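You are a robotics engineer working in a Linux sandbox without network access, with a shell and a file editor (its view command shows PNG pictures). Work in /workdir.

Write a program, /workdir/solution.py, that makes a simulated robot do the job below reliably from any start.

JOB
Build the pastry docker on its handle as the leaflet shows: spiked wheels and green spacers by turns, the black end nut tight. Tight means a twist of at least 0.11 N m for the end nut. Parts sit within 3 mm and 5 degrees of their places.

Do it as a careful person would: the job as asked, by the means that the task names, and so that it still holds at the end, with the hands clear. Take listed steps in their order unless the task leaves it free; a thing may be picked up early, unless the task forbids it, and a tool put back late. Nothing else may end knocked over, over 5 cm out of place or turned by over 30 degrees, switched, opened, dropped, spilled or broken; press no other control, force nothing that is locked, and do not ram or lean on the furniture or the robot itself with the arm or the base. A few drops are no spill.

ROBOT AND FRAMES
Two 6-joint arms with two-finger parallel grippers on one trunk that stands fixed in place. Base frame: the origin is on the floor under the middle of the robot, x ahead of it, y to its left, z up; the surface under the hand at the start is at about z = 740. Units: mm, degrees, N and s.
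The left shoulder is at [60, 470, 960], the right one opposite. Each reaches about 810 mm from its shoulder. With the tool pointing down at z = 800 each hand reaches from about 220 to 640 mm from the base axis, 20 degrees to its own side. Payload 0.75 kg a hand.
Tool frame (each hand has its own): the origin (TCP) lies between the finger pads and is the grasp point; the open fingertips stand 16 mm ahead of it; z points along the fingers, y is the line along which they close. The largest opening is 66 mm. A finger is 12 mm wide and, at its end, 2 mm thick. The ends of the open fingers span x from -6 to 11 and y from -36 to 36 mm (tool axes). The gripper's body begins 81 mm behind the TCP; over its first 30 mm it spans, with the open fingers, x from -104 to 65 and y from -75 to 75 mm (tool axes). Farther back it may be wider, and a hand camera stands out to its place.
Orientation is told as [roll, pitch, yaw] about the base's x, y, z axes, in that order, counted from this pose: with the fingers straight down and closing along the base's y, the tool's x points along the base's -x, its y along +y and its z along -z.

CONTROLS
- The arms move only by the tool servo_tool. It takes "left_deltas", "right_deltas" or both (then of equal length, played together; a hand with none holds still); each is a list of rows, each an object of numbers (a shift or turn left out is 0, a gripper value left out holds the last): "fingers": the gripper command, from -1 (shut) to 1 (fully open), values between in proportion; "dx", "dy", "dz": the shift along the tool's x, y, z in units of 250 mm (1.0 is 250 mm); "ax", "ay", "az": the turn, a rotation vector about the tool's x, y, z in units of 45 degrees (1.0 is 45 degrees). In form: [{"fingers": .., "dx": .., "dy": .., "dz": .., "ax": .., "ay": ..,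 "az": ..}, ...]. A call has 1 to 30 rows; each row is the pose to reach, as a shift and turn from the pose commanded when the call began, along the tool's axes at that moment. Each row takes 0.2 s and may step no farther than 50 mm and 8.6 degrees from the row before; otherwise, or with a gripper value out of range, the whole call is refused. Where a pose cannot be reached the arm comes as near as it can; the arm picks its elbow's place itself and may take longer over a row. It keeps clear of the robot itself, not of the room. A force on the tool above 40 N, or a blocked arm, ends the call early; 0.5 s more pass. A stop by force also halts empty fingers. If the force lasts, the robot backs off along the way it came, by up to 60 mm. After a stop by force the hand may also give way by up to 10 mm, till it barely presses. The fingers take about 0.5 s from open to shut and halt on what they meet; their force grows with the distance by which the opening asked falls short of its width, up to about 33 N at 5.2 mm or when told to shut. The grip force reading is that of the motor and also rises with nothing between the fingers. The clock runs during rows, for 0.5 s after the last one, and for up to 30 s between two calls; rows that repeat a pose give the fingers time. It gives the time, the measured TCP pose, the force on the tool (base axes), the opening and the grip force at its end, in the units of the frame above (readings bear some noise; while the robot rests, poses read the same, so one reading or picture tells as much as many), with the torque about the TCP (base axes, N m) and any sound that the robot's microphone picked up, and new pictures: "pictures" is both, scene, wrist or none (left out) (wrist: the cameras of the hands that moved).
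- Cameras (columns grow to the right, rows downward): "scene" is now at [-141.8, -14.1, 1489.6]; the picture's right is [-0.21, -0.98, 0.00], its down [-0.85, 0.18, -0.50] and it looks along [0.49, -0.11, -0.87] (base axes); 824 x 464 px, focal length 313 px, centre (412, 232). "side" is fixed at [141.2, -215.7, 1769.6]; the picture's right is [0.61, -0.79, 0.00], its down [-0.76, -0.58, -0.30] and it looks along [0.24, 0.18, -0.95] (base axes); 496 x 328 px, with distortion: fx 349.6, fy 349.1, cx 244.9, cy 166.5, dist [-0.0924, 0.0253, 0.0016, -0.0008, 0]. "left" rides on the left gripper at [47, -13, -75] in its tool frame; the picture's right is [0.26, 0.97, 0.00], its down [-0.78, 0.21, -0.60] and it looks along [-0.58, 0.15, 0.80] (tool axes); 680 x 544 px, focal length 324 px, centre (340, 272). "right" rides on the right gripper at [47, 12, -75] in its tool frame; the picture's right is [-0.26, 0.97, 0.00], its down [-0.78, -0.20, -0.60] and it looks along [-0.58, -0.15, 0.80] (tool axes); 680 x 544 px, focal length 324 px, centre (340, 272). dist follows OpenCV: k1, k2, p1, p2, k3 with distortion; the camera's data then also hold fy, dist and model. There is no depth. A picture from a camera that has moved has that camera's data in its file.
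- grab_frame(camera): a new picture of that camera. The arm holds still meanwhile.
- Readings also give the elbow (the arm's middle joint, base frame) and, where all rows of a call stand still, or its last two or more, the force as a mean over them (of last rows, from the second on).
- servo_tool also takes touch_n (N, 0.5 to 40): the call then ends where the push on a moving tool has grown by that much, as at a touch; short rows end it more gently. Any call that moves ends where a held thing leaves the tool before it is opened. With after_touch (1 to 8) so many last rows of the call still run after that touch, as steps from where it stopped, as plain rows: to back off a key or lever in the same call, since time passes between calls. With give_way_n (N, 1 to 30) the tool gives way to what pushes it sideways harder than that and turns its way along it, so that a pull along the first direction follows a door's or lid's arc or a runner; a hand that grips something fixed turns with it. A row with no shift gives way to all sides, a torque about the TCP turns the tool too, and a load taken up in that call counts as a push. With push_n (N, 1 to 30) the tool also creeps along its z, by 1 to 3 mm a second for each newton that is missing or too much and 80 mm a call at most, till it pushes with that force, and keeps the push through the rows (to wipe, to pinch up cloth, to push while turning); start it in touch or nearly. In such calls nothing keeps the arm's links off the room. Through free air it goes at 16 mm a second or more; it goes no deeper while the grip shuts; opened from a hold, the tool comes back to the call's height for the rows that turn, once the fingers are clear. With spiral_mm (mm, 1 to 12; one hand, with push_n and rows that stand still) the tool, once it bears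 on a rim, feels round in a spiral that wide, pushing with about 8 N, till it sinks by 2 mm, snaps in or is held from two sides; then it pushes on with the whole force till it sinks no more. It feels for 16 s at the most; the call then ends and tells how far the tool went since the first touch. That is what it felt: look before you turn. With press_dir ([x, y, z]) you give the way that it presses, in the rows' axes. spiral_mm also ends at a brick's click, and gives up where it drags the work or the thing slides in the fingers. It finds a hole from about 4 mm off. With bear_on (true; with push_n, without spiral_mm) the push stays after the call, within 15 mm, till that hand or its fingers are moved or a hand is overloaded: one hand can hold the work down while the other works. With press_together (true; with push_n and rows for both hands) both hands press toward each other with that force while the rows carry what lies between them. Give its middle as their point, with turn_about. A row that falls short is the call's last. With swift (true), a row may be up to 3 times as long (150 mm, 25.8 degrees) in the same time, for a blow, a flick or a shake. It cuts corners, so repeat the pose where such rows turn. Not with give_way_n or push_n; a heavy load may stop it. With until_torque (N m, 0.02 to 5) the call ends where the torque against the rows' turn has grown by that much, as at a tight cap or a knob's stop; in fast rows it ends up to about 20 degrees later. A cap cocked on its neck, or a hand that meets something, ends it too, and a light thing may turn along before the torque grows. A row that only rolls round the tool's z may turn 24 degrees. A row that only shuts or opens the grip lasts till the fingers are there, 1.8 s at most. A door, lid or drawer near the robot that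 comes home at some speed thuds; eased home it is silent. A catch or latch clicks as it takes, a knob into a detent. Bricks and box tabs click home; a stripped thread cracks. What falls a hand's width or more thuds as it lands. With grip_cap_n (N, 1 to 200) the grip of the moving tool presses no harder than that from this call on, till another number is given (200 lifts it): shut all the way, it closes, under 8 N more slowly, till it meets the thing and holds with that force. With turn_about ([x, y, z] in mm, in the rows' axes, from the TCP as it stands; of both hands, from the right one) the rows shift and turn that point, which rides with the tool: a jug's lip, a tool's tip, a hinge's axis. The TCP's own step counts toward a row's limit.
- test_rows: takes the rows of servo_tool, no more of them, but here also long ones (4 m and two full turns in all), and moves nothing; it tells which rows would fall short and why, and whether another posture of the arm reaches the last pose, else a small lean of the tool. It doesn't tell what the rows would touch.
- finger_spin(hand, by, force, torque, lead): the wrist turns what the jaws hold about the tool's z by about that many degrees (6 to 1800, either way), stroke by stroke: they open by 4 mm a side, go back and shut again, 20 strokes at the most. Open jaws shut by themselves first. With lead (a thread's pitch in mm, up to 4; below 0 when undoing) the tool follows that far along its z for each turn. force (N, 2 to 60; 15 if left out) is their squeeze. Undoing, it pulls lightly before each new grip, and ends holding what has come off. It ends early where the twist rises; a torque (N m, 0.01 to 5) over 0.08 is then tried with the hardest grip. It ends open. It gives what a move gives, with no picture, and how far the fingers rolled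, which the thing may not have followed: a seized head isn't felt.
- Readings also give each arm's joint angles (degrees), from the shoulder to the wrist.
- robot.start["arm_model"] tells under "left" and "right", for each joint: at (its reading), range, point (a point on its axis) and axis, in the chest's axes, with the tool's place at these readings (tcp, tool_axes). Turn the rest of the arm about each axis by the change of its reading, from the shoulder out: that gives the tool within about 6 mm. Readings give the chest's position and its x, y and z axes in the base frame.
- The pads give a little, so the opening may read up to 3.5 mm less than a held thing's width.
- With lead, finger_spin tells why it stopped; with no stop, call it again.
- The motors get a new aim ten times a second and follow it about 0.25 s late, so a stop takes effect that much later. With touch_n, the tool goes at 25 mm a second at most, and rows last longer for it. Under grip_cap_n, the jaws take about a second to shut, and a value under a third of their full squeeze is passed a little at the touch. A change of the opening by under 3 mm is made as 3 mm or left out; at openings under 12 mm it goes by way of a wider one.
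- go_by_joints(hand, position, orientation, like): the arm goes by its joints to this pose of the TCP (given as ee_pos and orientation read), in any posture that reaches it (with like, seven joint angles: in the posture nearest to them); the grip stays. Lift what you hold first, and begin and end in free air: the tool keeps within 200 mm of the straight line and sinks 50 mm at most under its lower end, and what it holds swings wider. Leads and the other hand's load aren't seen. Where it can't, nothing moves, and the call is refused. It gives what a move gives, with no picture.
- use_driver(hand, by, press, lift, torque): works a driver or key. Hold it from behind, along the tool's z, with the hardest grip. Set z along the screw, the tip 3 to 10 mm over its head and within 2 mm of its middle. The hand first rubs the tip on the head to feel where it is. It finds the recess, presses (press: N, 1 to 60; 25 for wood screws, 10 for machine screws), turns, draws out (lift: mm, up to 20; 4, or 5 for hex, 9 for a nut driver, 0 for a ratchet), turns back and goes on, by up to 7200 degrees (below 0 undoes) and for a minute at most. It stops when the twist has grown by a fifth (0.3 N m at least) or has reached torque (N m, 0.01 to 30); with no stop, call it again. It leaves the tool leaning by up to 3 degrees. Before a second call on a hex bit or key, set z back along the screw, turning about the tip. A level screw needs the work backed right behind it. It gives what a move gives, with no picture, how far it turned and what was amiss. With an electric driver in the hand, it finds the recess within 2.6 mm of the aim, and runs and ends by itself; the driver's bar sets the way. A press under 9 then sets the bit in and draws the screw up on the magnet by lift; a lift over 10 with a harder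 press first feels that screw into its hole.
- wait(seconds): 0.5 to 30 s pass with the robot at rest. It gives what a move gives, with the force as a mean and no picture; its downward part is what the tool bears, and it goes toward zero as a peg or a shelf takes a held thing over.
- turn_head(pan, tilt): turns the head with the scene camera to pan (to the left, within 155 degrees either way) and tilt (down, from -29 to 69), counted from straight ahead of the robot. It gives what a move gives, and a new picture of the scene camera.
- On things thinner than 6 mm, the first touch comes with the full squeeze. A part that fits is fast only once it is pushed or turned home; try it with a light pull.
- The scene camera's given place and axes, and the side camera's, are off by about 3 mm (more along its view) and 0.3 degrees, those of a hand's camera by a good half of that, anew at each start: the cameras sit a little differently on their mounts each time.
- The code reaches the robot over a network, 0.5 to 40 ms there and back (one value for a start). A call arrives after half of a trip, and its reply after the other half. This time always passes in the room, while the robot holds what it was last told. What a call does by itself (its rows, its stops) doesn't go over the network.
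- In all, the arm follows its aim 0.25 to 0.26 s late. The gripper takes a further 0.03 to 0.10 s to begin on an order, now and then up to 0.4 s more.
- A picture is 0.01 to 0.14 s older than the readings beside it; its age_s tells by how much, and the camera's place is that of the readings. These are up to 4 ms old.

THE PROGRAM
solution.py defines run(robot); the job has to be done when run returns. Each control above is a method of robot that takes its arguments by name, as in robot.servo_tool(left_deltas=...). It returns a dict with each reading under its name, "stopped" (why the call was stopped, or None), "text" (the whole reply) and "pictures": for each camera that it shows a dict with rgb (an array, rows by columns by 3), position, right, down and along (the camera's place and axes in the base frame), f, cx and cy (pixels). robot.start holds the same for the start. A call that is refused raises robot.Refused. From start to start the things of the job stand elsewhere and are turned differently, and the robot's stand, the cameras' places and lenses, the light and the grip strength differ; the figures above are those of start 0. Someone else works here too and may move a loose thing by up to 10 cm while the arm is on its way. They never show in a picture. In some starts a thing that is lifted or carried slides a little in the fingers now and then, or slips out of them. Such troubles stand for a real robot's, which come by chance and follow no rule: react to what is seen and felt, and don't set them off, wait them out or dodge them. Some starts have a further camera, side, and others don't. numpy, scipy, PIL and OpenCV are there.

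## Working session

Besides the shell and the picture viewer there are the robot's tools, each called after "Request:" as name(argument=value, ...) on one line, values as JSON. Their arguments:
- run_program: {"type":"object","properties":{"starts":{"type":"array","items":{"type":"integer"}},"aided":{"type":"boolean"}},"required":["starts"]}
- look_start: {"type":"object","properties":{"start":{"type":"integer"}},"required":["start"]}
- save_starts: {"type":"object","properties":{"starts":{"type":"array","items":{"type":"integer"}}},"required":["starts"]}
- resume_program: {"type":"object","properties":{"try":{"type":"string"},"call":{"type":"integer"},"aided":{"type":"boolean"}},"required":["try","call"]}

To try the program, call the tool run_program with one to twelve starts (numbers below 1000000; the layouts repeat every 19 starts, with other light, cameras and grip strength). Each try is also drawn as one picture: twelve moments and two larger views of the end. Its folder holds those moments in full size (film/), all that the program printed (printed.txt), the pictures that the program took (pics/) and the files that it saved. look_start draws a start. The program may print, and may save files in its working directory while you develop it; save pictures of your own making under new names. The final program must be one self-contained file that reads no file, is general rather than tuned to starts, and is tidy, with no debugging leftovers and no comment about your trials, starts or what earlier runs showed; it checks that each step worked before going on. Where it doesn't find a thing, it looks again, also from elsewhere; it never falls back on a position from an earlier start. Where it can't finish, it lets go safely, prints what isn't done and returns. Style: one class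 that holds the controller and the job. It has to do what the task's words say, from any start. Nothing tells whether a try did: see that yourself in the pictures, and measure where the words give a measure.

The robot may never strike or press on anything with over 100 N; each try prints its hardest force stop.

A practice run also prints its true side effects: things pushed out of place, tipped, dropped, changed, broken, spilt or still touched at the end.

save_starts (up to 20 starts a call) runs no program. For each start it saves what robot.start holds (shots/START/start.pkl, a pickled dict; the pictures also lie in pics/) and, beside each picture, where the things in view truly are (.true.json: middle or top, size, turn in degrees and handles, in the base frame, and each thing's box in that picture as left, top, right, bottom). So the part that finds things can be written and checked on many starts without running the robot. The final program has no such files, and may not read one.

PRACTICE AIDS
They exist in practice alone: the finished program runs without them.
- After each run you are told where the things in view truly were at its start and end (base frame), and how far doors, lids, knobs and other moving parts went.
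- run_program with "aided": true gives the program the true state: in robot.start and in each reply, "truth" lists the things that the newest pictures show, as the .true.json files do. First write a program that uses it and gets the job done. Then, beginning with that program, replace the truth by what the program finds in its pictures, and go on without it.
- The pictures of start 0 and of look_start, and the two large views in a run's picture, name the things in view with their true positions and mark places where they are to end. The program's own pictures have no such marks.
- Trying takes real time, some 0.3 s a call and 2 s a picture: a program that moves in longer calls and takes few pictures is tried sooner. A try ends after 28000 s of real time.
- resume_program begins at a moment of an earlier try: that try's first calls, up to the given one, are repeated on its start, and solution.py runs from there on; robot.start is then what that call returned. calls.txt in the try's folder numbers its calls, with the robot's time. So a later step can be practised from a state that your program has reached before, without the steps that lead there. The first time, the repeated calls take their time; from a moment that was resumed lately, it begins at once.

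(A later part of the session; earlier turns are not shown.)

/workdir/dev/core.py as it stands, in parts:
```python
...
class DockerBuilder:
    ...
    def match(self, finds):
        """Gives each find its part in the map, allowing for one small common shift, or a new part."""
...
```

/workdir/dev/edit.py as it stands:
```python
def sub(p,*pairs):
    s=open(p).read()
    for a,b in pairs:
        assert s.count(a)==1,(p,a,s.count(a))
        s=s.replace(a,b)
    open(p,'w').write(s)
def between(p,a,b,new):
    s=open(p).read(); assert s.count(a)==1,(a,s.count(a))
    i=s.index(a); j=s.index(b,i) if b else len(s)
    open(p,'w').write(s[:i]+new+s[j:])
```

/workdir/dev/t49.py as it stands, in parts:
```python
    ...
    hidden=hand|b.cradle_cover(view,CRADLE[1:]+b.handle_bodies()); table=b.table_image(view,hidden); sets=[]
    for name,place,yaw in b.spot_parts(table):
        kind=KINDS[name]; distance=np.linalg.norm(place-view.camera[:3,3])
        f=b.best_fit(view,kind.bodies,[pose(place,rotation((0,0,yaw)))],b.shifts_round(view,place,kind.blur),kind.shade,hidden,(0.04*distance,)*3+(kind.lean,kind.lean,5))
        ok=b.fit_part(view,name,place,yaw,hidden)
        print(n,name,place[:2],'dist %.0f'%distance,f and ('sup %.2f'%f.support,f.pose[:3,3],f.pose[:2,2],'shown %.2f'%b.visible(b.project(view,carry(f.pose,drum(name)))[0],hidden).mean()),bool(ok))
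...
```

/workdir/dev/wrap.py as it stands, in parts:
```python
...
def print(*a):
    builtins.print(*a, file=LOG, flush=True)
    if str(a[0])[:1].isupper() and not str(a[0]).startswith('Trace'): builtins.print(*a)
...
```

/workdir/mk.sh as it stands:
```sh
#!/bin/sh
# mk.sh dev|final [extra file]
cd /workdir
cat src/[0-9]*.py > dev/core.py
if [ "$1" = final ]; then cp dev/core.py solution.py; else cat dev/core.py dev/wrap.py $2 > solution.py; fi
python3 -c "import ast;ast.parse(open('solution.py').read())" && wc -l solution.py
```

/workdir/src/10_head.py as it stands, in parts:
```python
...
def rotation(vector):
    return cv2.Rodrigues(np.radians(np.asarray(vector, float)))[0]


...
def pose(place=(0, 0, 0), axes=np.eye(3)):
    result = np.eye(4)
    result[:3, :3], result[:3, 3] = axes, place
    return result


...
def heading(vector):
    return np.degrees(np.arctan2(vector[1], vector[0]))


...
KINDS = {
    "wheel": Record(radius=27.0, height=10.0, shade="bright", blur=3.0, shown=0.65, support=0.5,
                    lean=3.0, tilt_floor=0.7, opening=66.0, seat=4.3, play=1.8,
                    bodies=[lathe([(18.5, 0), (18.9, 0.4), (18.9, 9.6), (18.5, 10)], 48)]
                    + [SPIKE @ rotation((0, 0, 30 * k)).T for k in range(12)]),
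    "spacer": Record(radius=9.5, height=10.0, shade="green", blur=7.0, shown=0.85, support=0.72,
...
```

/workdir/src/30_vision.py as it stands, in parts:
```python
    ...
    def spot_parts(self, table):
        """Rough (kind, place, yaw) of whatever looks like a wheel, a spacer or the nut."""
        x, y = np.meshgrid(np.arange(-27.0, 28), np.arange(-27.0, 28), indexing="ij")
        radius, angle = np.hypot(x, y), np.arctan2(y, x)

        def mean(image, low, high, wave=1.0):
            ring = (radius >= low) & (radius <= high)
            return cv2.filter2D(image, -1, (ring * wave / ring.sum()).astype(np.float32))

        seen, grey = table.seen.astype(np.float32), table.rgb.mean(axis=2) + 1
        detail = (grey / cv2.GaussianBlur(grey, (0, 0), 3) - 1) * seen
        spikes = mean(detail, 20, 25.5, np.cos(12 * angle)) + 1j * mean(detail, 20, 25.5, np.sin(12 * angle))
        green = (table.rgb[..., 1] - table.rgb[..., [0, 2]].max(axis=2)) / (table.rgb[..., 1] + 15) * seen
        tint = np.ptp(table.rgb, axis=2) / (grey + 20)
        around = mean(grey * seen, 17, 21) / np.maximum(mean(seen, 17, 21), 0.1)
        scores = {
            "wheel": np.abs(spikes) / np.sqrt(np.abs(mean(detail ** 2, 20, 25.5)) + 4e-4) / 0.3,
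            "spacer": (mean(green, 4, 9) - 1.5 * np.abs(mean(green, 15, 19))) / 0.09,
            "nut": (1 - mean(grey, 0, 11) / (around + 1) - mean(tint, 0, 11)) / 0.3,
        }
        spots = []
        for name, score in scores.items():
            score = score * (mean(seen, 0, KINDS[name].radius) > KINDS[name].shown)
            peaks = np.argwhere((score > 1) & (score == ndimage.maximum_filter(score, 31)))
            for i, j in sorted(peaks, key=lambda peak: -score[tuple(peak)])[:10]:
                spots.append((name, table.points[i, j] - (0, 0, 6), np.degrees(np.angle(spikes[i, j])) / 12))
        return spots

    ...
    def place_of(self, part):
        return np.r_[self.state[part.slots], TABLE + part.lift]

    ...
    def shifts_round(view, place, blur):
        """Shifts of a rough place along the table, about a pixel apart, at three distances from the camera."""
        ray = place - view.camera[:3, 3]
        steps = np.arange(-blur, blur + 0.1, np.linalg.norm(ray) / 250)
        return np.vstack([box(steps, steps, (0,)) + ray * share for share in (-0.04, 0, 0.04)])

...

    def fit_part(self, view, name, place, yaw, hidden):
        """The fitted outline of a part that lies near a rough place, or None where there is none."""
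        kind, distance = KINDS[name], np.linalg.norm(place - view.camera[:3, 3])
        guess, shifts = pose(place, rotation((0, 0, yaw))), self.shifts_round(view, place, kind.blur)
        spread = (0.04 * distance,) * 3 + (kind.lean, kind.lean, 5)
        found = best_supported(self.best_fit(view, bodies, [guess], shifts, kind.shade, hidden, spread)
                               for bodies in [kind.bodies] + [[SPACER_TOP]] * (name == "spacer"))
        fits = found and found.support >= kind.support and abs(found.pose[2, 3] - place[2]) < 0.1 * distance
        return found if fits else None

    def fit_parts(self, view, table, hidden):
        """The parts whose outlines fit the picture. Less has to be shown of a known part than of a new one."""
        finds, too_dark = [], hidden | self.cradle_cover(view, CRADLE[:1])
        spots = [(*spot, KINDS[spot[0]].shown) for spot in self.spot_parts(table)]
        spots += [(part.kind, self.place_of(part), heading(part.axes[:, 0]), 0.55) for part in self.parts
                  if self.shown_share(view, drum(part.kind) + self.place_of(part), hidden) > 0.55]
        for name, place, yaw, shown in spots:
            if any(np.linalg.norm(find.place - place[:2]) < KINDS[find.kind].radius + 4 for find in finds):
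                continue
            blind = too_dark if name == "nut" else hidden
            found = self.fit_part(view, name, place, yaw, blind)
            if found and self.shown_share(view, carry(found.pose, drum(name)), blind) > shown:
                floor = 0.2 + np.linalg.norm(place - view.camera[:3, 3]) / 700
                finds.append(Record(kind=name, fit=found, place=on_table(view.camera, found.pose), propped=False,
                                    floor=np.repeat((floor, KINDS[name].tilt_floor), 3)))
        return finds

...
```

View /tmp/o.png

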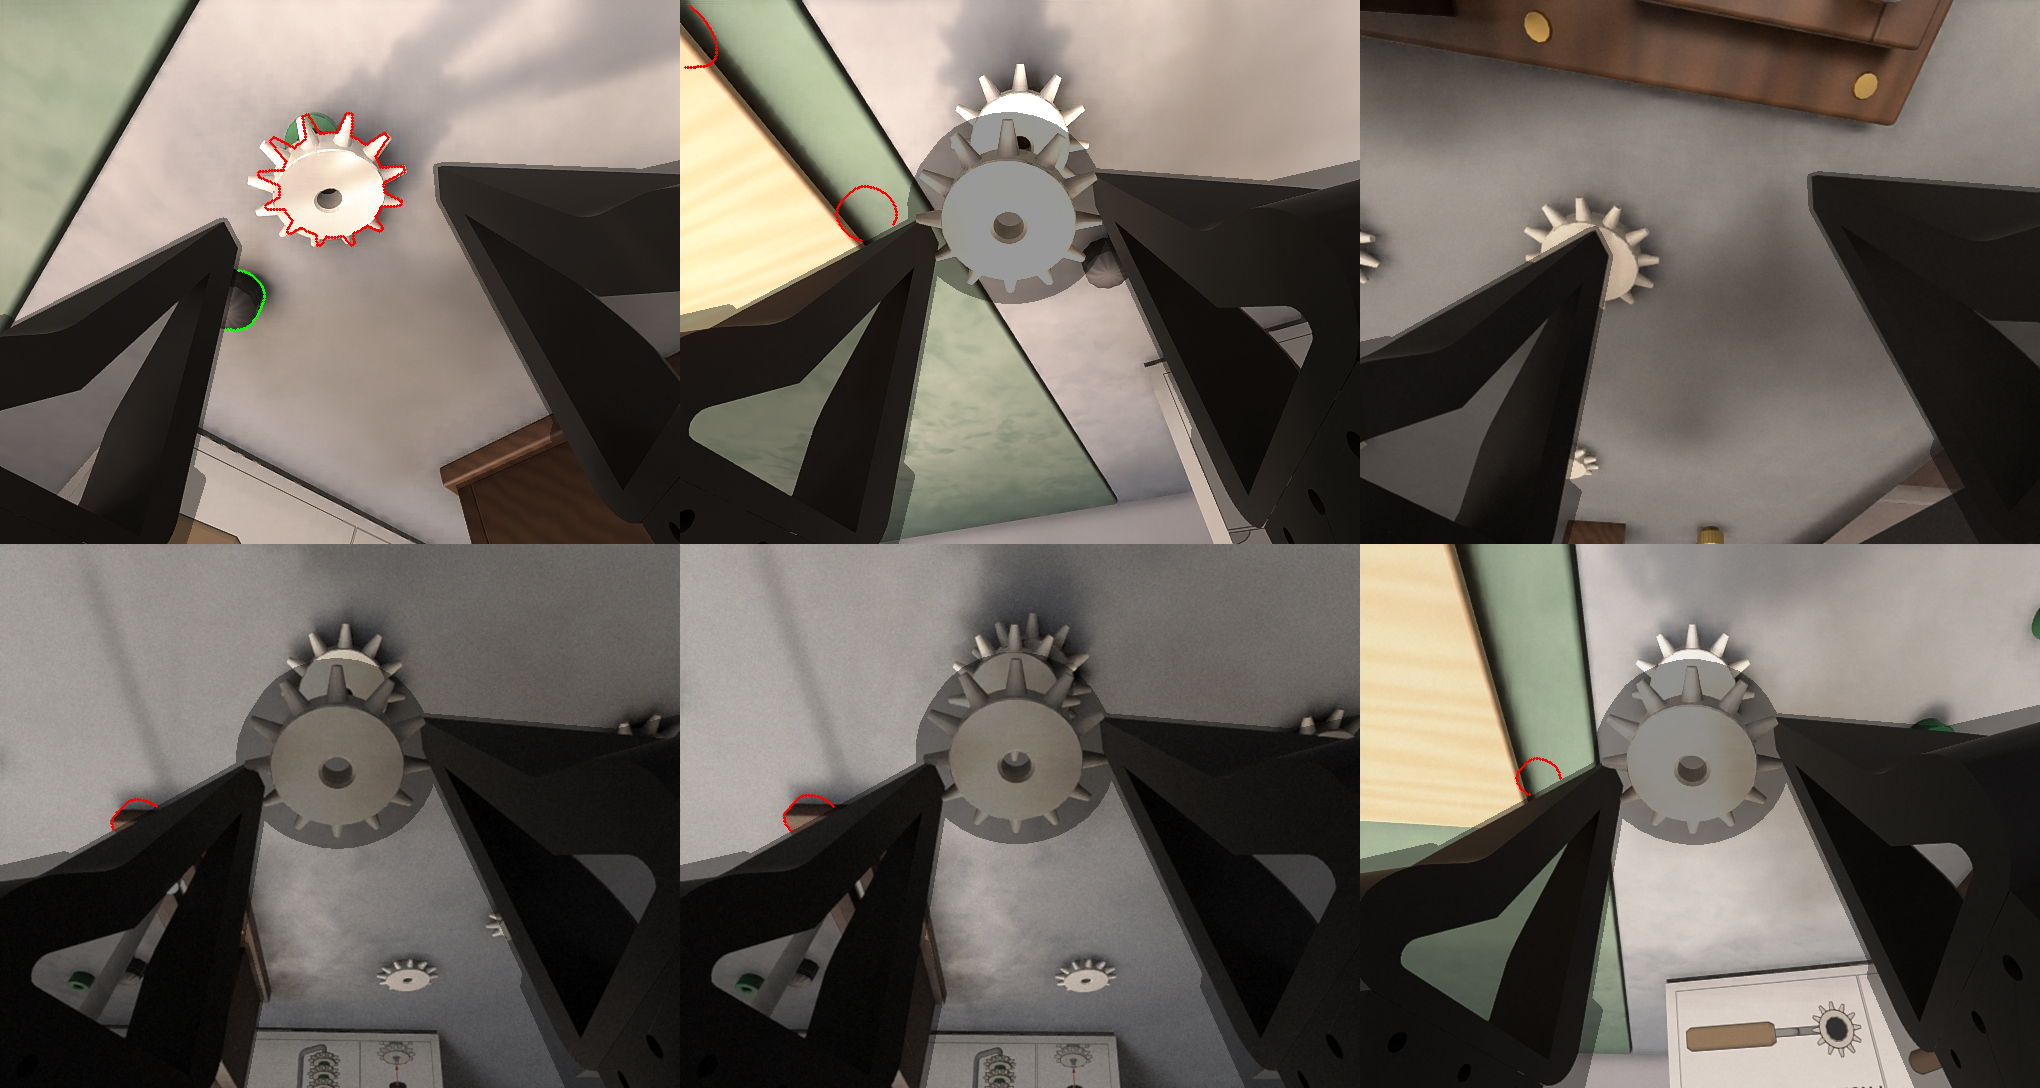

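```bash
cd /workdir && cat dev/x10.py; grep -v "  move" runs/027_start46/log.txt | sed -n 12,32p | cut -c1-200;  grep -v "  move" runs/027_start44/log.txt | sed -n 20,42p | cut -c1-220
```

```text
def run(robot):
    """Practice only: lays wheels on other things, then takes them up again."""
    b = Dev(robot); arm = b.arms['right']; rng = np.random.default_rng(int(abs(robot.start['left_ee_pos'][0]) * 10))
    def odd():
        return [(np.round(carry(inverse(b.cradle()), t['centre'])).tolist(), t['tilt']) for t in b.robot.truth if t['name'] in NAME and (t['centre'][2] > 749 or 3 < t['tilt'] < 177)]
    try:
        b.measure_axle()
        for k in range(11):
            try:
                b.fetch('wheel')
                b.make_room(arm)
                others = [p for p in b.parts if b.motors_for(arm, pose(b.place_of(p) + (25, 25, 50), tool_axes(0))) is not None and b.place_of(p)[0] > 270]
                for _ in range(200):
                    if k % 3 == 0 or not others:
                        place = carry(b.cradle(), [(rng.uniform(-20, 60), rng.choice((-1, 1)) * rng.uniform(36, 52), 0), (rng.uniform(-46, -34), rng.uniform(-30, 30), 0)][rng.integers(2)])
                    else:
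                        p = others[rng.integers(len(others))]; a = rng.uniform(0, 6.3)
                        place = b.place_of(p) + (KINDS[p.kind].radius + rng.uniform(-12, 14)) * np.array([np.cos(a), np.sin(a), 0])
                    goal = pose(place + (0, 0, 38), tool_axes(rng.uniform(-100, 100)))
                    if all(b.motors_for(arm, nudged(goal, (0, 0, u))) is not None and b.clearance(arm, nudged(goal, (0, 0, u)), 66) > 4 for u in (0, 30, 60, 90)): break
                else: continue
                b.travel(arm, goal)
                b.let_go(arm, FULL_OPENING)
                b.recover()
                b.look(arm)
                print('Laid', b.robot.n, odd())
            except Setback as e:
                print('Setback', b.robot.n, e); b.recover()
    except Exception:
        print(traceback.format_exc()); builtins.print(traceback.format_exc()[-200:])
    finally:
        pickle.dump(dict(looks=b.looks, log=b.robot.log, final=b.snapshot(), start={k: v for k, v in robot.start.items()}), open('log.pkl', 'wb'))
[22 t=29] PICK wheel [403.  -30.4] right yaw 9 pitch 0 cost 1
[24 t=32] look right at [407.8 -27.9 815.1] moved [ 1.   0.6 -0.5 -0.  -0.2  0.1] cradle False [0.3 0.  0. ]  w[2 0] w[2 0] map nsssswwwww 0.4s
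[26 t=34] look right at [409.3 -26.6 781.7] moved [ 0.6  0.5  0.4  0.2 -0.1 -0. ] cradle False [0.9 0.6 0. ]  w[3 1] w[3 1] map nsssswwwww 0.4s
[28 t=37]   fingers right 0 -> 51.3 28.7 F [ -8.9 -11.1   2.6] 
[30 t=39]   held True 0.82 [ 3.3 -0.2 17.3] change [-0.2 -0.2 -0.3 -0.1 -0.2 -0.2] opening 51.3
[30 t=39] picked right yaw 10 pitch 0 cost -19
[30 t=39] PICK wheel [274.5 -22.6] right yaw 10 pitch 0 cost 1
[32 t=42] look right at [279.1 -23.6 817.6] moved [-1.1  0.1 -0.2  0.  -0.  -0. ] cradle False [ 0.7  0.7 -0. ]  w[4 1] map nsssswwww 0.4s
Setback 32 the wheel is not where it was seen
[32 t=42] RECOVER
[33 t=44] SET_DOWN
[35 t=46] look right at [278.5 -28.1 794.4] moved [ 0.2 -0.  -0.7 -0.  -0.1  0. ] cradle False [ 0.7  0.8 -0. ]  w[4 1] map nsssswww 0.4s
[35 t=46]   held True 0.86 [ 3.1 -0.3 17.6] change [-0.1 -0.1  0.3  0.6  0.   0.1] opening 51.3
[37 t=49] land -> False
[38 t=50]   fingers right 66.0 -> 66.0 0.1 F [ 1.6  0.7 -1.1] 
[40 t=52] look right at [277.7 -31.6 809.3] moved [-1.5 -1.9 -5.7 -0.2 -0.9  0.7] cradle False [-1.4  1.2 -0.2]  w[ 2 -1] wP-11/3[3 3] w[1 2] map nsssswwww 0.4s
[42 t=54] look right at [275.8 -28.2 917.2] moved [-1.8  2.9  4.2  0.1  0.4 -0.4] cradle True [ 0.3  2.4 -0.1]  w[3 3] w[3 2] s[1 5] w[2 3] map nsssswwww 0.5s
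[43 t=54] look left at [273.  343.5 982.9] moved [ 1.9 -1.   3.9 -0.6 -0.1  0.6] cradle False [ 0.6  1.8 -0.1]  w[2 2] map nsssswwww 0.4s
[43 t=54] PICK wheel [447.7  98.5] left yaw 1 pitch 0 cost 35
[47 t=63] look left at [454.   99.3 817. ] moved [ 1.5 -0.2 -2.5  0.1 -0.1 -0.1] cradle False [ 0.6  1.7 -0.1]  w[3 3] map nsssswwww 0.4s
[49 t=65] look left at [451.6  96.9 782.4] moved [ 0.2  0.3  0.1 -0.   0.1  0.1] cradle False [ 0.5  1.8 -0.1]  w[2 3] map nsssswwww 0.4s
[34 t=47] look right at [439.4 -70.3 914.8] moved [-0.8  0.6 -0.3  0.   0.2  0. ] cradle True [-7.3 -4.9 -0.4]  w[-6 -5] w[-5 -5] s[-7 -5] s[-7 -5] n[-6 -6] s[-6 -5] map nsssswwwww 0.4s
[35 t=47] look left at [268.2 340.1 976.4] moved [0. 0. 0. 0. 0. 0.] cradle False [-7.3 -4.9 -0.4]  map nsssswwwww 0.4s
[36 t=47] look right at [439.6 -70.3 914.9] moved [ 0.2 -0.   0.1  0.   0.  -0. ] cradle True [-7.3 -4.8 -0.4]  w[-6 -5] w[-5 -5] s[-6 -5] s[-7 -5] n[-6 -6] s[-6 -4] map nsssswwwww 0.5s
Laid 36 []
[36 t=47] PICK wheel [438.3 -60.1] right yaw 107 pitch 0 cost 31
[38 t=54] look right at [435.5 -56.6 815.1] moved [-0.5 -0.4 -0.3 -0.1 -0.   0.2] cradle False [-7.4 -4.8 -0.4]  w[-6 -5] w[-5 -5] w[-6 -5] w[-6 -5] map nsssswwwww 0.5s
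[40 t=56] look right at [436.6 -55.5 782.3] moved [ 0.3  0.5 -0.1  0.  -0.   0.1] cradle False [-7.2 -4.7 -0.4]  w[-5 -5] w[-5 -5] w[-5 -5] w[-6 -5] map nsssswwwww 0.5s
[42 t=60]   fingers right 0 -> 51.3 28.3 F [ 5.9  6.8 10.4] 
[44 t=61]   held True 0.89 [ 3.4 -0.4 16.5] change [-0.1 -0.4 -0.2 -0.4 -1.2  0.1] opening 51.3
[44 t=61] picked right yaw 108 pitch 0 cost 12
[47 t=71]   fingers right 66.0 -> 66.1 0.1 F [2.6 1.3 2.1] 
[47 t=71] RECOVER
[49 t=74] look right at [ 518.2 -339.5  916. ] moved [ 2.  -0.3  1.3  0.1 -0.3 -0.2] cradle False [-7.3 -4.4 -0.4]  wP10/7[-6 -5] n[-6 -5] map nsssswwwww 0.4s
[50 t=74] look left at [267.9 340.6 976.2] moved [0. 0. 0. 0. 0. 0.] cradle False [-7.3 -4.4 -0.4]  map nsssswwwww 0.4s
[51 t=74] look right at [ 518.3 -339.5  915.9] moved [ 0.   0.  -0.1 -0.  -0.  -0. ] cradle False [-7.3 -4.4 -0.4]  wP10/6[-6 -5] n[-6 -5] map nssswwwww 0.4s
Laid 51 [([115.0, -202.0, 12.0], 24)]
[51 t=74] PICK wheel [ 524.4 -326.6] right yaw 17 pitch 0 cost 43
[53 t=79] look right at [ 529.5 -322.9  819.7] moved [ 1.3  1.6 -1.4 -0.   0.  -0.5] cradle False [-7.  -3.7 -0.5]  wP6/24[-6 -5] n[-6 -5] map nssswwwww 0.4s
[55 t=81] look right at [ 527.4 -319.5  818.7] moved [-0.1  0.2  0.2  0.  -0.  -0.1] cradle False [-7.  -3.7 -0.4]  wP6/24[-6 -5] n[-5 -4] map nssswwwww 0.4s
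[57 t=83] look right at [ 527.6 -318.1  783.3] moved [0. 0. 0. 0. 0. 0.] cradle False [-7.  -3.7 -0.4]  map nssswwwww 0.4s
Setback 57 the wheel is not where it was seen
[57 t=83] RECOVER
[59 t=86] look right at [ 526.9 -319.1  917.7] moved [-0.7  0.1  0.9  0.1  0.3  0.5] cradle False [-6.9 -3.5 -0.5]  wP8/24[-7 -6] s[-6 -3] n[-5 -4] s[-5 -3] map nssswwwww 0.4s
```

```bash
cd /workdir && cat > /tmp/e.py <<'E'
import sys; sys.path.insert(0,'dev')
from edit import *
sub('src/30_vision.py',
('''    def fit_part(self, view, name, place, yaw, hidden):
        """The fitted outline of a part that lies near a rough place, or None where there is none."""
        kind, distance = KINDS[name], np.linalg.norm(place - view.camera[:3, 3])
        guess, shifts = pose(place, rotation((0, 0, yaw))), self.shifts_round(view, place, kind.blur)
''','''    def fit_part(self, view, name, guess, hidden):
        """The fitted outline of a part that lies near a rough pose, or None where there is none."""
        kind, place = KINDS[name], guess[:3, 3]
        distance, shifts = np.linalg.norm(place - view.camera[:3, 3]), self.shifts_round(view, place, kind.blur)
'''),
('''        spots += [(part.kind, self.place_of(part), heading(part.axes[:, 0]), 0.55) for part in self.parts
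''','''        spots += [(part.kind, pose(self.place_of(part), part.axes), 0.55) for part in self.parts
'''),
('''        for name, place, yaw, shown in spots:
''','''        for name, guess, shown in spots:
            place = guess[:3, 3]
'''),
('self.fit_part(view, name, place, yaw, blind)','self.fit_part(view, name, guess, blind)'),
('''"""Rough (kind, place, yaw) of whatever''','''"""The kind and rough pose of whatever'''),
('''                spots.append((name, table.points[i, j] - (0, 0, 6), np.degrees(np.angle(spikes[i, j])) / 12))
''','''                yaw = np.degrees(np.angle(spikes[i, j])) / 12
                spots.append((name, pose(table.points[i, j] - (0, 0, 6), rotation((0, 0, yaw)))))
'''))
sub('dev/t49.py',('for name,place,yaw in b.spot_parts(table):\n        kind','for name,guess in b.spot_parts(table):\n        place=guess[:3,3]; kind'),('[pose(place,rotation((0,0,yaw)))]','[guess]'),('name,place,yaw,hidden)','name,guess,hidden)'))
E
python3 /tmp/e.py; ./mk.sh dev; python3 dev/t49.py 027_start44:57 | cut -c1-200; cat dev/t34.py; grep -v "  move" runs/027_start44/log.txt | sed -n 42,56p | cut -c1-220
```

```text
1540 solution.py
57 wheel [ 526. -324.] dist 127 ('sup 0.43', array([ 524.39, -324.89,  737.52]), array([0.16, 0.19]), 'shown 1.00') False
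57 nut [ 581. -319.] dist 150 ('sup 0.98', array([ 591.45, -321.19,  738.57]), array([ 0., -0.]), 'shown 0.52') True
 kept [('w', [524.0, -327.0], 'P')]
 map [('w', [527.0, 96.0]), ('w', [542.0, -23.0]), ('w', [365.0, 44.0]), ('w', [454.0, -3.0]), ('n', [591.0, -321.0]), ('s', [362.0, -210.0]), ('s', [405.0, -193.0]), ('s', [296.0, -185.0]), ('w', [52
from replay import *
import collections, multiprocessing
def true_cradle(T):
    for t in T or []:
        if t['name']=='docker handle':
            a=np.radians(t['yaw']+90); return np.r_[np.array(t['centre'][:2])-83.6*np.array([np.cos(a),np.sin(a)]),t['yaw']+90]
def one(run):
    d=load(run); rows=[]; text=[]
    looked={int(l.split()[0][1:]) for l in open(f'runs/{run}/log.txt') if '] look ' in l}
    for l in d['looks']:
        if l['n'] not in looked or l['n']>LIMIT.get(run,1e9): continue
        b,arm=restore(d,l); t0=time.process_time(); tool=b.tool(arm); v=b.look(arm); dt=time.process_time()-t0
        T=[t for t in l['truth'] if t['name'] in NAME and t['centre'][2]<749.5 and t['tilt']<5]
        if arm.held: T=[t for t in T if np.linalg.norm(t['centre']-b.tool(arm)[:3,3])>30]
        gaps=[b.place_of(p)[:2]-t['centre'][:2] for p in v.parts for t in T if NAME[t['name']]==p.kind]
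        gaps=[g for g in gaps if np.linalg.norm(g)<22]
        c=true_cradle(l['truth'])
        off=np.median(gaps,0) if gaps else (b.state[12:14]-c[:2] if b.cradle_found and c is not None else np.zeros(2))
        hid=b.hand_cover(arm,v)|b.cradle_cover(v,CRADLE+b.handle_bodies()); tab=b.table_image(v,hid)
        for t in T:
            k=NAME[t['name']]; p=np.r_[t['centre'][:2]+off,TABLE]; i,j=np.round(p-tab.points[0,0])[:2].astype(int); r=int(KINDS[k].radius)+4
            if not (r<=i<tab.seen.shape[0]-r and r<=j<tab.seen.shape[1]-r and tab.seen[i-r:i+r,j-r:j+r].mean()>0.97): continue
            e=min([np.linalg.norm(b.place_of(q)-p) for q in v.parts if q.kind==k]+[99]); dist=np.linalg.norm(p-v.camera[:3,3])
            rows.append((k,dist,e))
            if e>8 and dist<SHOW: text.append(f"{run} {l['n']} miss {k} {p[:2]} d={dist:.0f}")
        for q in v.parts:
            if min([np.linalg.norm(b.place_of(q)[:2]-off-t['centre'][:2]) for t in T if NAME[t['name']]==q.kind]+[99])>22:
                rows.append(('false '+q.kind,0,0))
                if not (b.cradle_found and carry(inverse(b.cradle()),b.place_of(q))[0]>235): text.append(f"{run} {l['n']} false {q.kind} {b.place_of(q)[:2]}")
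        rows.append(('time',0,dt)); text+=[f"{run} {l['n']} propped {b.place_of(q)} {q.axes[:2,2]}" for q in v.parts if q.propped]
    return rows,text
LIMIT={'015_start2':260,'015_start3':260,'015_start5':260}; SHOW=260
if __name__=='__main__':
    cv2.setNumThreads(1)
    with multiprocessing.Pool(2) as p: out=p.map(one,sys.argv[1].split(','))
    rows=[r for o in out for r in o[0]]
    print('\n'.join(t for o in out for t in o[1]))
    for k in ('wheel','spacer','nut'):
        print(k,[f"{sum(r[2]<8 for r in rows if r[0]==k and a<=r[1]<c)}/{sum(1 for r in rows if r[0]==k and a<=r[1]<c)}" for a,c in ((0,135),(135,200),(200,300),(300,400),(400,900))],'false',sum(r[0]=='false '+k for r in rows))
    print('time',np.mean([r[2] for r in rows if r[0]=='time']))
[59 t=86] look right at [ 526.9 -319.1  917.7] moved [-0.7  0.1  0.9  0.1  0.3  0.5] cradle False [-6.9 -3.5 -0.5]  wP8/24[-7 -6] s[-6 -3] n[-5 -4] s[-5 -3] map nssswwwww 0.4s
[60 t=86] look left at [267.7 341.2 975.8] moved [0. 0. 0. 0. 0. 0.] cradle False [-6.9 -3.5 -0.5]  map nssswwwww 0.4s
[60 t=86] PICK wheel [ 523.1 -327.7] right yaw 59 pitch 8 cost 57
[62 t=89] look right at [ 526.8 -321.3  821.1] moved [ 0.  -0.6  0.3  0.  -0.  -0. ] cradle False [-6.9 -3.6 -0.4]  wP8/24[-7 -6] n[-5 -4] map nssswwwww 0.4s
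[64 t=90] look right at [ 527.7 -320.6  785.3] moved [-0.3  0.1  0.3 -0.  -0.   0. ] cradle False [-6.9 -3.7 -0.4]  n[-5 -4] wP7/23[-7 -6] map nssswwwww 0.5s
[67 t=95]   fingers right 0 -> 52.8 28.2 F [-2.6 -0.7 -3.6] 
[69 t=96]   held True 0.91 [ 6.2 -0.4 14.7] change [ 0.4 -0.4 -0.2 -0.4  1.6 -0.6] opening 52.8
[69 t=96] picked right yaw 59 pitch 8 cost 37
[69 t=96] SET_DOWN
[71 t=98] look right at [ 479.4 -307.3  789.6] moved [0. 0. 0. 0. 0. 0.] cradle False [-6.9 -3.7 -0.4]  map nssswwww 0.4s
[71 t=98]   held True 0.92 [ 5.9 -0.4 15.4] change [-0.3 -0.1  0.7 -0.2 -0.2  0.3] opening 52.8
[76 t=103]   fingers right 66.0 -> 65.7 0.0 F [-3.  -1.3 -0.1] 
[78 t=105] look right at [ 475.3 -308.9  811.9] moved [-0.3 -0.1 -0.6 -0.   0.   0. ] cradle False [-6.9 -3.7 -0.4]  w[-6 -4] s[-7 -4] map nsssswwwww 0.4s
[78 t=105] PICK wheel [ 474.3 -313.5] right yaw -14 pitch 0 cost 2
[80 t=108] look right at [ 479.3 -313.5  816.1] moved [ 0.5 -0.2  0.1  0.  -0.1 -0.1] cradle False [-6.9 -3.7 -0.4]  w[-5 -3] s[-6 -4] n[-5 -4] map nsssswwwww 0.5s
```

```bash
cd /workdir && cat > dev/t63.py <<'E'
import re,glob,sys,numpy as np
for f in sorted(glob.glob(f'runs/{sys.argv[1]}*/log.txt')):
    if 'start50' in f: continue
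    first={}
    for l in open(f):
        m=re.match(r'\[(\d+) t=(\d+)\] look (\w+) at \[(.*?)\] moved \[(.*?)\](.*)',l)
        if m:
            first[m[3]]=first.get(m[3],0)+1
            mv=np.array(m[5].split(),float)
            false=[x for x in re.findall(r' ([wsn])(?:P\S*?)?\[(.*?)\]',m[6]) if np.linalg.norm(np.array(x[1].split(),float))>30]
            if first[m[3]]>3 and (np.linalg.norm(mv[:3])>6.5 or false): print(f[5:16],l.strip()[:210])
E
python3 dev/t63.py '02[458]'
```

```text
024_start20 [204 t=248] look right at [434.9   0.3 811.1] moved [ 0.9 -0.9 -6.5 -0.2  0.5  0.3] cradle True [ 2.7 -1.5 -0.4]  w[ 2 -2] w[ 4 -1] map nsww 0.4s
024_start20 [241 t=288] look right at [401.6   7.1 806.9] moved [ 0.3 -2.3 -6.3 -0.2  0.7  0.2] cradle True [ 2.1 -1.9 -0.4]  w[ 2 -3] map nsww 0.4s
024_start27 [24 t=33] look right at [281.2 -21.  811.3] moved [ 1.2 -3.6 -5.3 -0.8  0.7  0.2] cradle True [8.1 3.1 1.5]  w[2 2] w[5 5] map nsssswwwww 0.5s
024_start27 [66 t=81] look right at [410.6 -28.5 809.5] moved [-2.  -5.9 -5.8 -0.9  1.5 -0.2] cradle True [1.6 0.9 0.2]  w[1 0] w[-1  2] map nssswwww 0.4s
024_start27 [131 t=160] look right at [360.4  13.  811.5] moved [-0.3 -2.4 -6.1 -0.6  0.9  0.3] cradle True [5.1 3.6 1.5]  w[2 3] w[2 7] map nsswww 0.4s
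024_start27 [151 t=185] look right at [ 511.9 -301.6  812.5] moved [ -0.4 -11.8  -4.6  -0.5   0.8  -1. ] cradle False [6.3 5.3 1.4]  s[ 6 -6] n[ 6 -6] map nssww 0.4s
024_start27 [218 t=266] look right at [ 217.8 -259.1  815.1] moved [ -4.3 -10.1  -0.9  -1.    0.7  -0.3] cradle False [6.  7.5 0.4]  s[-1 -6] map nsw 0.4s
024_start27 [300 t=361] look right at [ 500.3 -240.7  806.7] moved [ 6.  -3.7 -8.7  0.2  1.1 -0.7] cradle True [5.6 8.8 0.2]  n[10  0] map n 0.4s
024_start29 [43 t=58] look right at [ 373.  -208.2  817.1] moved [ 5.9  4.5 -1.  -0.3  0.4  0.4] cradle True [ 2.9  0.7 -0.7]  s[7 3] s[7 4] n[7 1] map nsssswwww 0.4s
024_start29 [199 t=241] look right at [ 543.4 -323.2  815.8] moved [ 3.8  5.2  0.9  0.3 -0.8  0.3] cradle False [ 2.5 -2.6  0.2]  s[6 0] map nsw 0.4s
024_start33 [229 t=283] look right at [ 507.7 -275.5  823.2] moved [-4.4 -4.6  6.3 -0.3 -0.   0. ] cradle True [ 0.2  3.7 -1.4]  n[-6 -3] map n 0.4s
024_start34 [101 t=118] look right at [296.8  50.9 819.8] moved [-0.3 -7.2  1.8 -0.4  1.4  1. ] cradle True [1.2 1.9 0.5]  w[ 0 -4] map nsswww 0.4s
024_start35 [257 t=311] look left at [383.2 -13.5 820.9] moved [-12.2   1.6   0.   -0.8  -0.4   0.4] cradle True [ 3.9 -4.8 -0.2]  w[-11  -1] map nw 0.5s
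024_start35 [261 t=321] look right at [373.   -8.8 815.8] moved [-17.8   6.4  -0.4  -1.6  -1.5   1.3] cradle True [ 4.  -4.2 -0.2]  w[-12  -1] map nw 0.5s
024_start36 [91 t=119] look right at [301.2   1.8 818.4] moved [ 1.1 -8.6  2.9 -0.5  1.5  1.4] cradle True [ 5.4 -1.  -0.6]  w[ 4 -9] w[ 5 -6] map nssswwww 0.5s
025_start26 [343 t=443] look left at [267.7 338.9 978. ] moved [-1.1  0.2 -1.7  0.   0.3  0. ] cradle False [-3.9  3.1  1. ]  n[ 99 490] map n 0.3s
025_start41 [82 t=127] look right at [ 301.  -149.9  979.2] moved [ 0.8  1.2 -2.  -0.2  0.1 -0.1] cradle False [  6.  -12.2   1. ]  w[ 7 -5] s[ 2 -7] s[ 4 -5] s[ 3 -6] s[ 2 -5] n[231 209] n[ 3 -9] map nnsssswwwww 1.1s
025_start41 [148 t=231] look right at [ 300.1 -151.6  978.3] moved [ 0.9  1.1 -2.2 -0.2  0.1 -0. ] cradle False [  2.  -12.2   1. ]  w[ 7 -6] s[ 2 -8] s[ 3 -5] s[ 3 -7] s[ 2 -5] n[232 209] n[ 2 -9] map nnsssswwwww 1.2s
025_start42 [190 t=234] look left at [527.9 -21.2 911.7] moved [-0.6 -1.1 -0.9 -0.5  0.2  0.1] cradle False [-0.5 -3.1 -0.2]  n[294 395] n[302 314] map nnn 0.4s
025_start42 [192 t=238] look left at [ 298.6  180.1 1012.6] moved [ 6.9 -9.  20.4 -3.5 -3.7 -0.6] cradle False [-0.1 -3.6 -0.3]  n[305 312] map nnn 0.5s
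025_start42 [196 t=242] look left at [312.1  68.2 938.8] moved [  1.3   7.3 -21.    3.6   2.5  -0.1] cradle False [ 0.9 -4.8 -0.5]  w[ 12 -14] map nnnw 0.5s
025_start47 [113 t=140] look right at [358.2   4.8 816.5] moved [-0.7 -6.6  0.6 -1.2 -0.5  6.4] cradle False [ 1.2  0.2 -1.1]  w[ 1 -3] w[-12 -49] map nsswww 0.5s
025_start47 [120 t=152] look right at [226.5 -39.1 816.8] moved [-0.8  7.   1.4  0.7 -0.2  0.4] cradle False [ 2.6  0.6 -1.1]  w[ 3 -2] map nsswww 0.4s
028_start58 [211 t=270] look left at [349.   16.9 810.1] moved [-1.9  2.7 -9.3  0.5  0.3  0. ] cradle False [ 0.7 -4.3 -0.1]  w[-1  1] map nsw 0.4s
028_start58 [215 t=280] look right at [357.5  15.6 805.6] moved [-2.1  2.1 -9.5 -0.1 -0.1  0.2] cradle False [ 0.8 -4.4 -0.1]  w[-1 -2] map nsw 0.4s
028_start58 [258 t=326] look left at [398.8 129.6 957.1] moved [-0.3 -1.3  6.5 -0.7 -0.1 -0. ] cradle False [ 1.2 -4.7 -0.1]  w[ 1 -9] map nw 0.5s
```

```bash
cd /workdir && python3 dev/t34.py $(ls runs | grep 028_ | grep -v start50 | tr '\n' ',' | sed 's/,$//') 2>&1 | cut -c1-160 | tail -40; python3 dev/t39.py 028 2>&1 | cut -c1-200 | tail -20
```

```text
028_start53 6 false nut [696.49  -4.07]
028_start53 8 false nut [683.26   2.41]
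wheel ['94/94', '129/129', '37/37', '85/85', '15/15'] false 0
spacer ['46/46', '67/67', '60/60', '94/100', '13/14'] false 0
nut ['11/11', '22/22', '16/16', '18/18', '11/14'] false 2
time 0.4485322109597587
028_start48 dz -1.2 +- 0.5 tilt 0.0 tip [-1.2   2.34] sd [0.86 0.94] score 72.0 82.5 2nd 42.0 [('48', '-0.6 -0.2 1.8 0. 0. 0.9', '17.7'), ('141', '-0.7 -0.2 1.8 0.1 0.1 -0.3', '17.7'), ('198', '-1.1 -
028_start49 dz -0.9 +- 0.6 tilt 0.0 tip [ 0.88 -1.98] sd [0.4  0.95] score 65.0 90.0 2nd 41.0 [('52', '-0.7 -0.2 2.5 0. 0. 0.5', '17.6'), ('120', '-0.8 -0.1 2.2 0.1 0.1 0.1', '17.8')]
028_start50 dz -0.4 +- 0.3 tilt 1.0 tip [-0.03 -1.51] sd [0.31 0.87] score 71.0 81.0 2nd 46.0 [('168', '-0.3 -0.1 2. -0. -0. 0.9', '16.8')]
028_start51 dz -0.5 +- 0.3 tilt 1.0 tip [ 0.44 -1.22] sd [0.49 0.58] score 39.0 79.0 2nd 44.0 [('83', '-1.3 -0.1 2.3 -0. -0. -0.4', '16.8'), ('118', '-0.6 -0.2 1.8 -0. -0. 0.2', '17.0')]
028_start52 dz -0.9 +- 0.8 tilt 0.0 tip [ 0.46 -2.7 ] sd [0.54 0.85] score 38.0 77.0 2nd 59.0 [('55', '0. -0.2 1.9 -0. -0. -0.1', '17.1'), ('137', '-1.3 -0.3 3.5 -0. -0. 0.3', '17.1'), ('141', '0.1 0.
028_start53 dz -0.4 +- 0.3 tilt 0.0 tip [-0.86 -0.24] sd [0.58 0.98] score 57.0 68.0 2nd 41.0 [('88', '-0.9 -0.1 1.7 0. 0.1 1.2', '17.2'), ('128', '-0.7 -0.2 2. -0. -0. 0.2', '17.9')]
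028_start54 dz -0.7 +- 0.5 tilt 1.0 tip [-1.04  1.38] sd [0.63 0.96] score 72.0 78.0 2nd 43.0 []
028_start55 dz -0.9 +- 0.5 tilt 0.0 tip [-0.06 -1.42] sd [0.51 1.13] score 61.0 82.5 2nd 45.0 [('86', '-0.7 -0.2 2.5 0. -0. 1.7', '16.8'), ('144', '-1.5 -0.1 3.5 0.1 0.1 -0.2', '17.4')]
028_start56 dz -1.0 +- 0.5 tilt 0.0 tip [-1.54  0.46] sd [0.57 0.72] score 70.0 86.0 2nd 51.0 [('106', '-0.8 -0.2 3.6 -0. -0. -2.4', '17.6'), ('165', '-1. -0.2 3.4 0. 0. -2.3', '17.8'), ('220', '-0.3 
028_start57 dz -0.5 +- 0.5 tilt 1.0 tip [-0.66  2.72] sd [0.62 0.82] score 62.0 79.5 2nd 50.0 [('57', '-1.2 -0.2 1.7 -0. -0.1 -0.2', '17.7'), ('170', '-1.2 -0.1 2. 0. 0. 1.4', '16.8'), ('229', '-1.5 -
028_start58 dz -1.1 +- 0.5 tilt 1.0 tip [-0.58  1.18] sd [0.86 1.13] score 66.0 74.5 2nd 42.0 [('105', '-0.9 -0.2 2.7 0. 0. -0.9', '16.6'), ('182', '-0.9 -0.2 2.2 -0. -0. -0.6', '16.6'), ('205', '0. 0
028_start59 dz -0.2 +- 0.7 tilt 1.0 tip [-1.02 -2.24] sd [0.42 1.01] score 58.0 68.0 2nd 42.0 []
```

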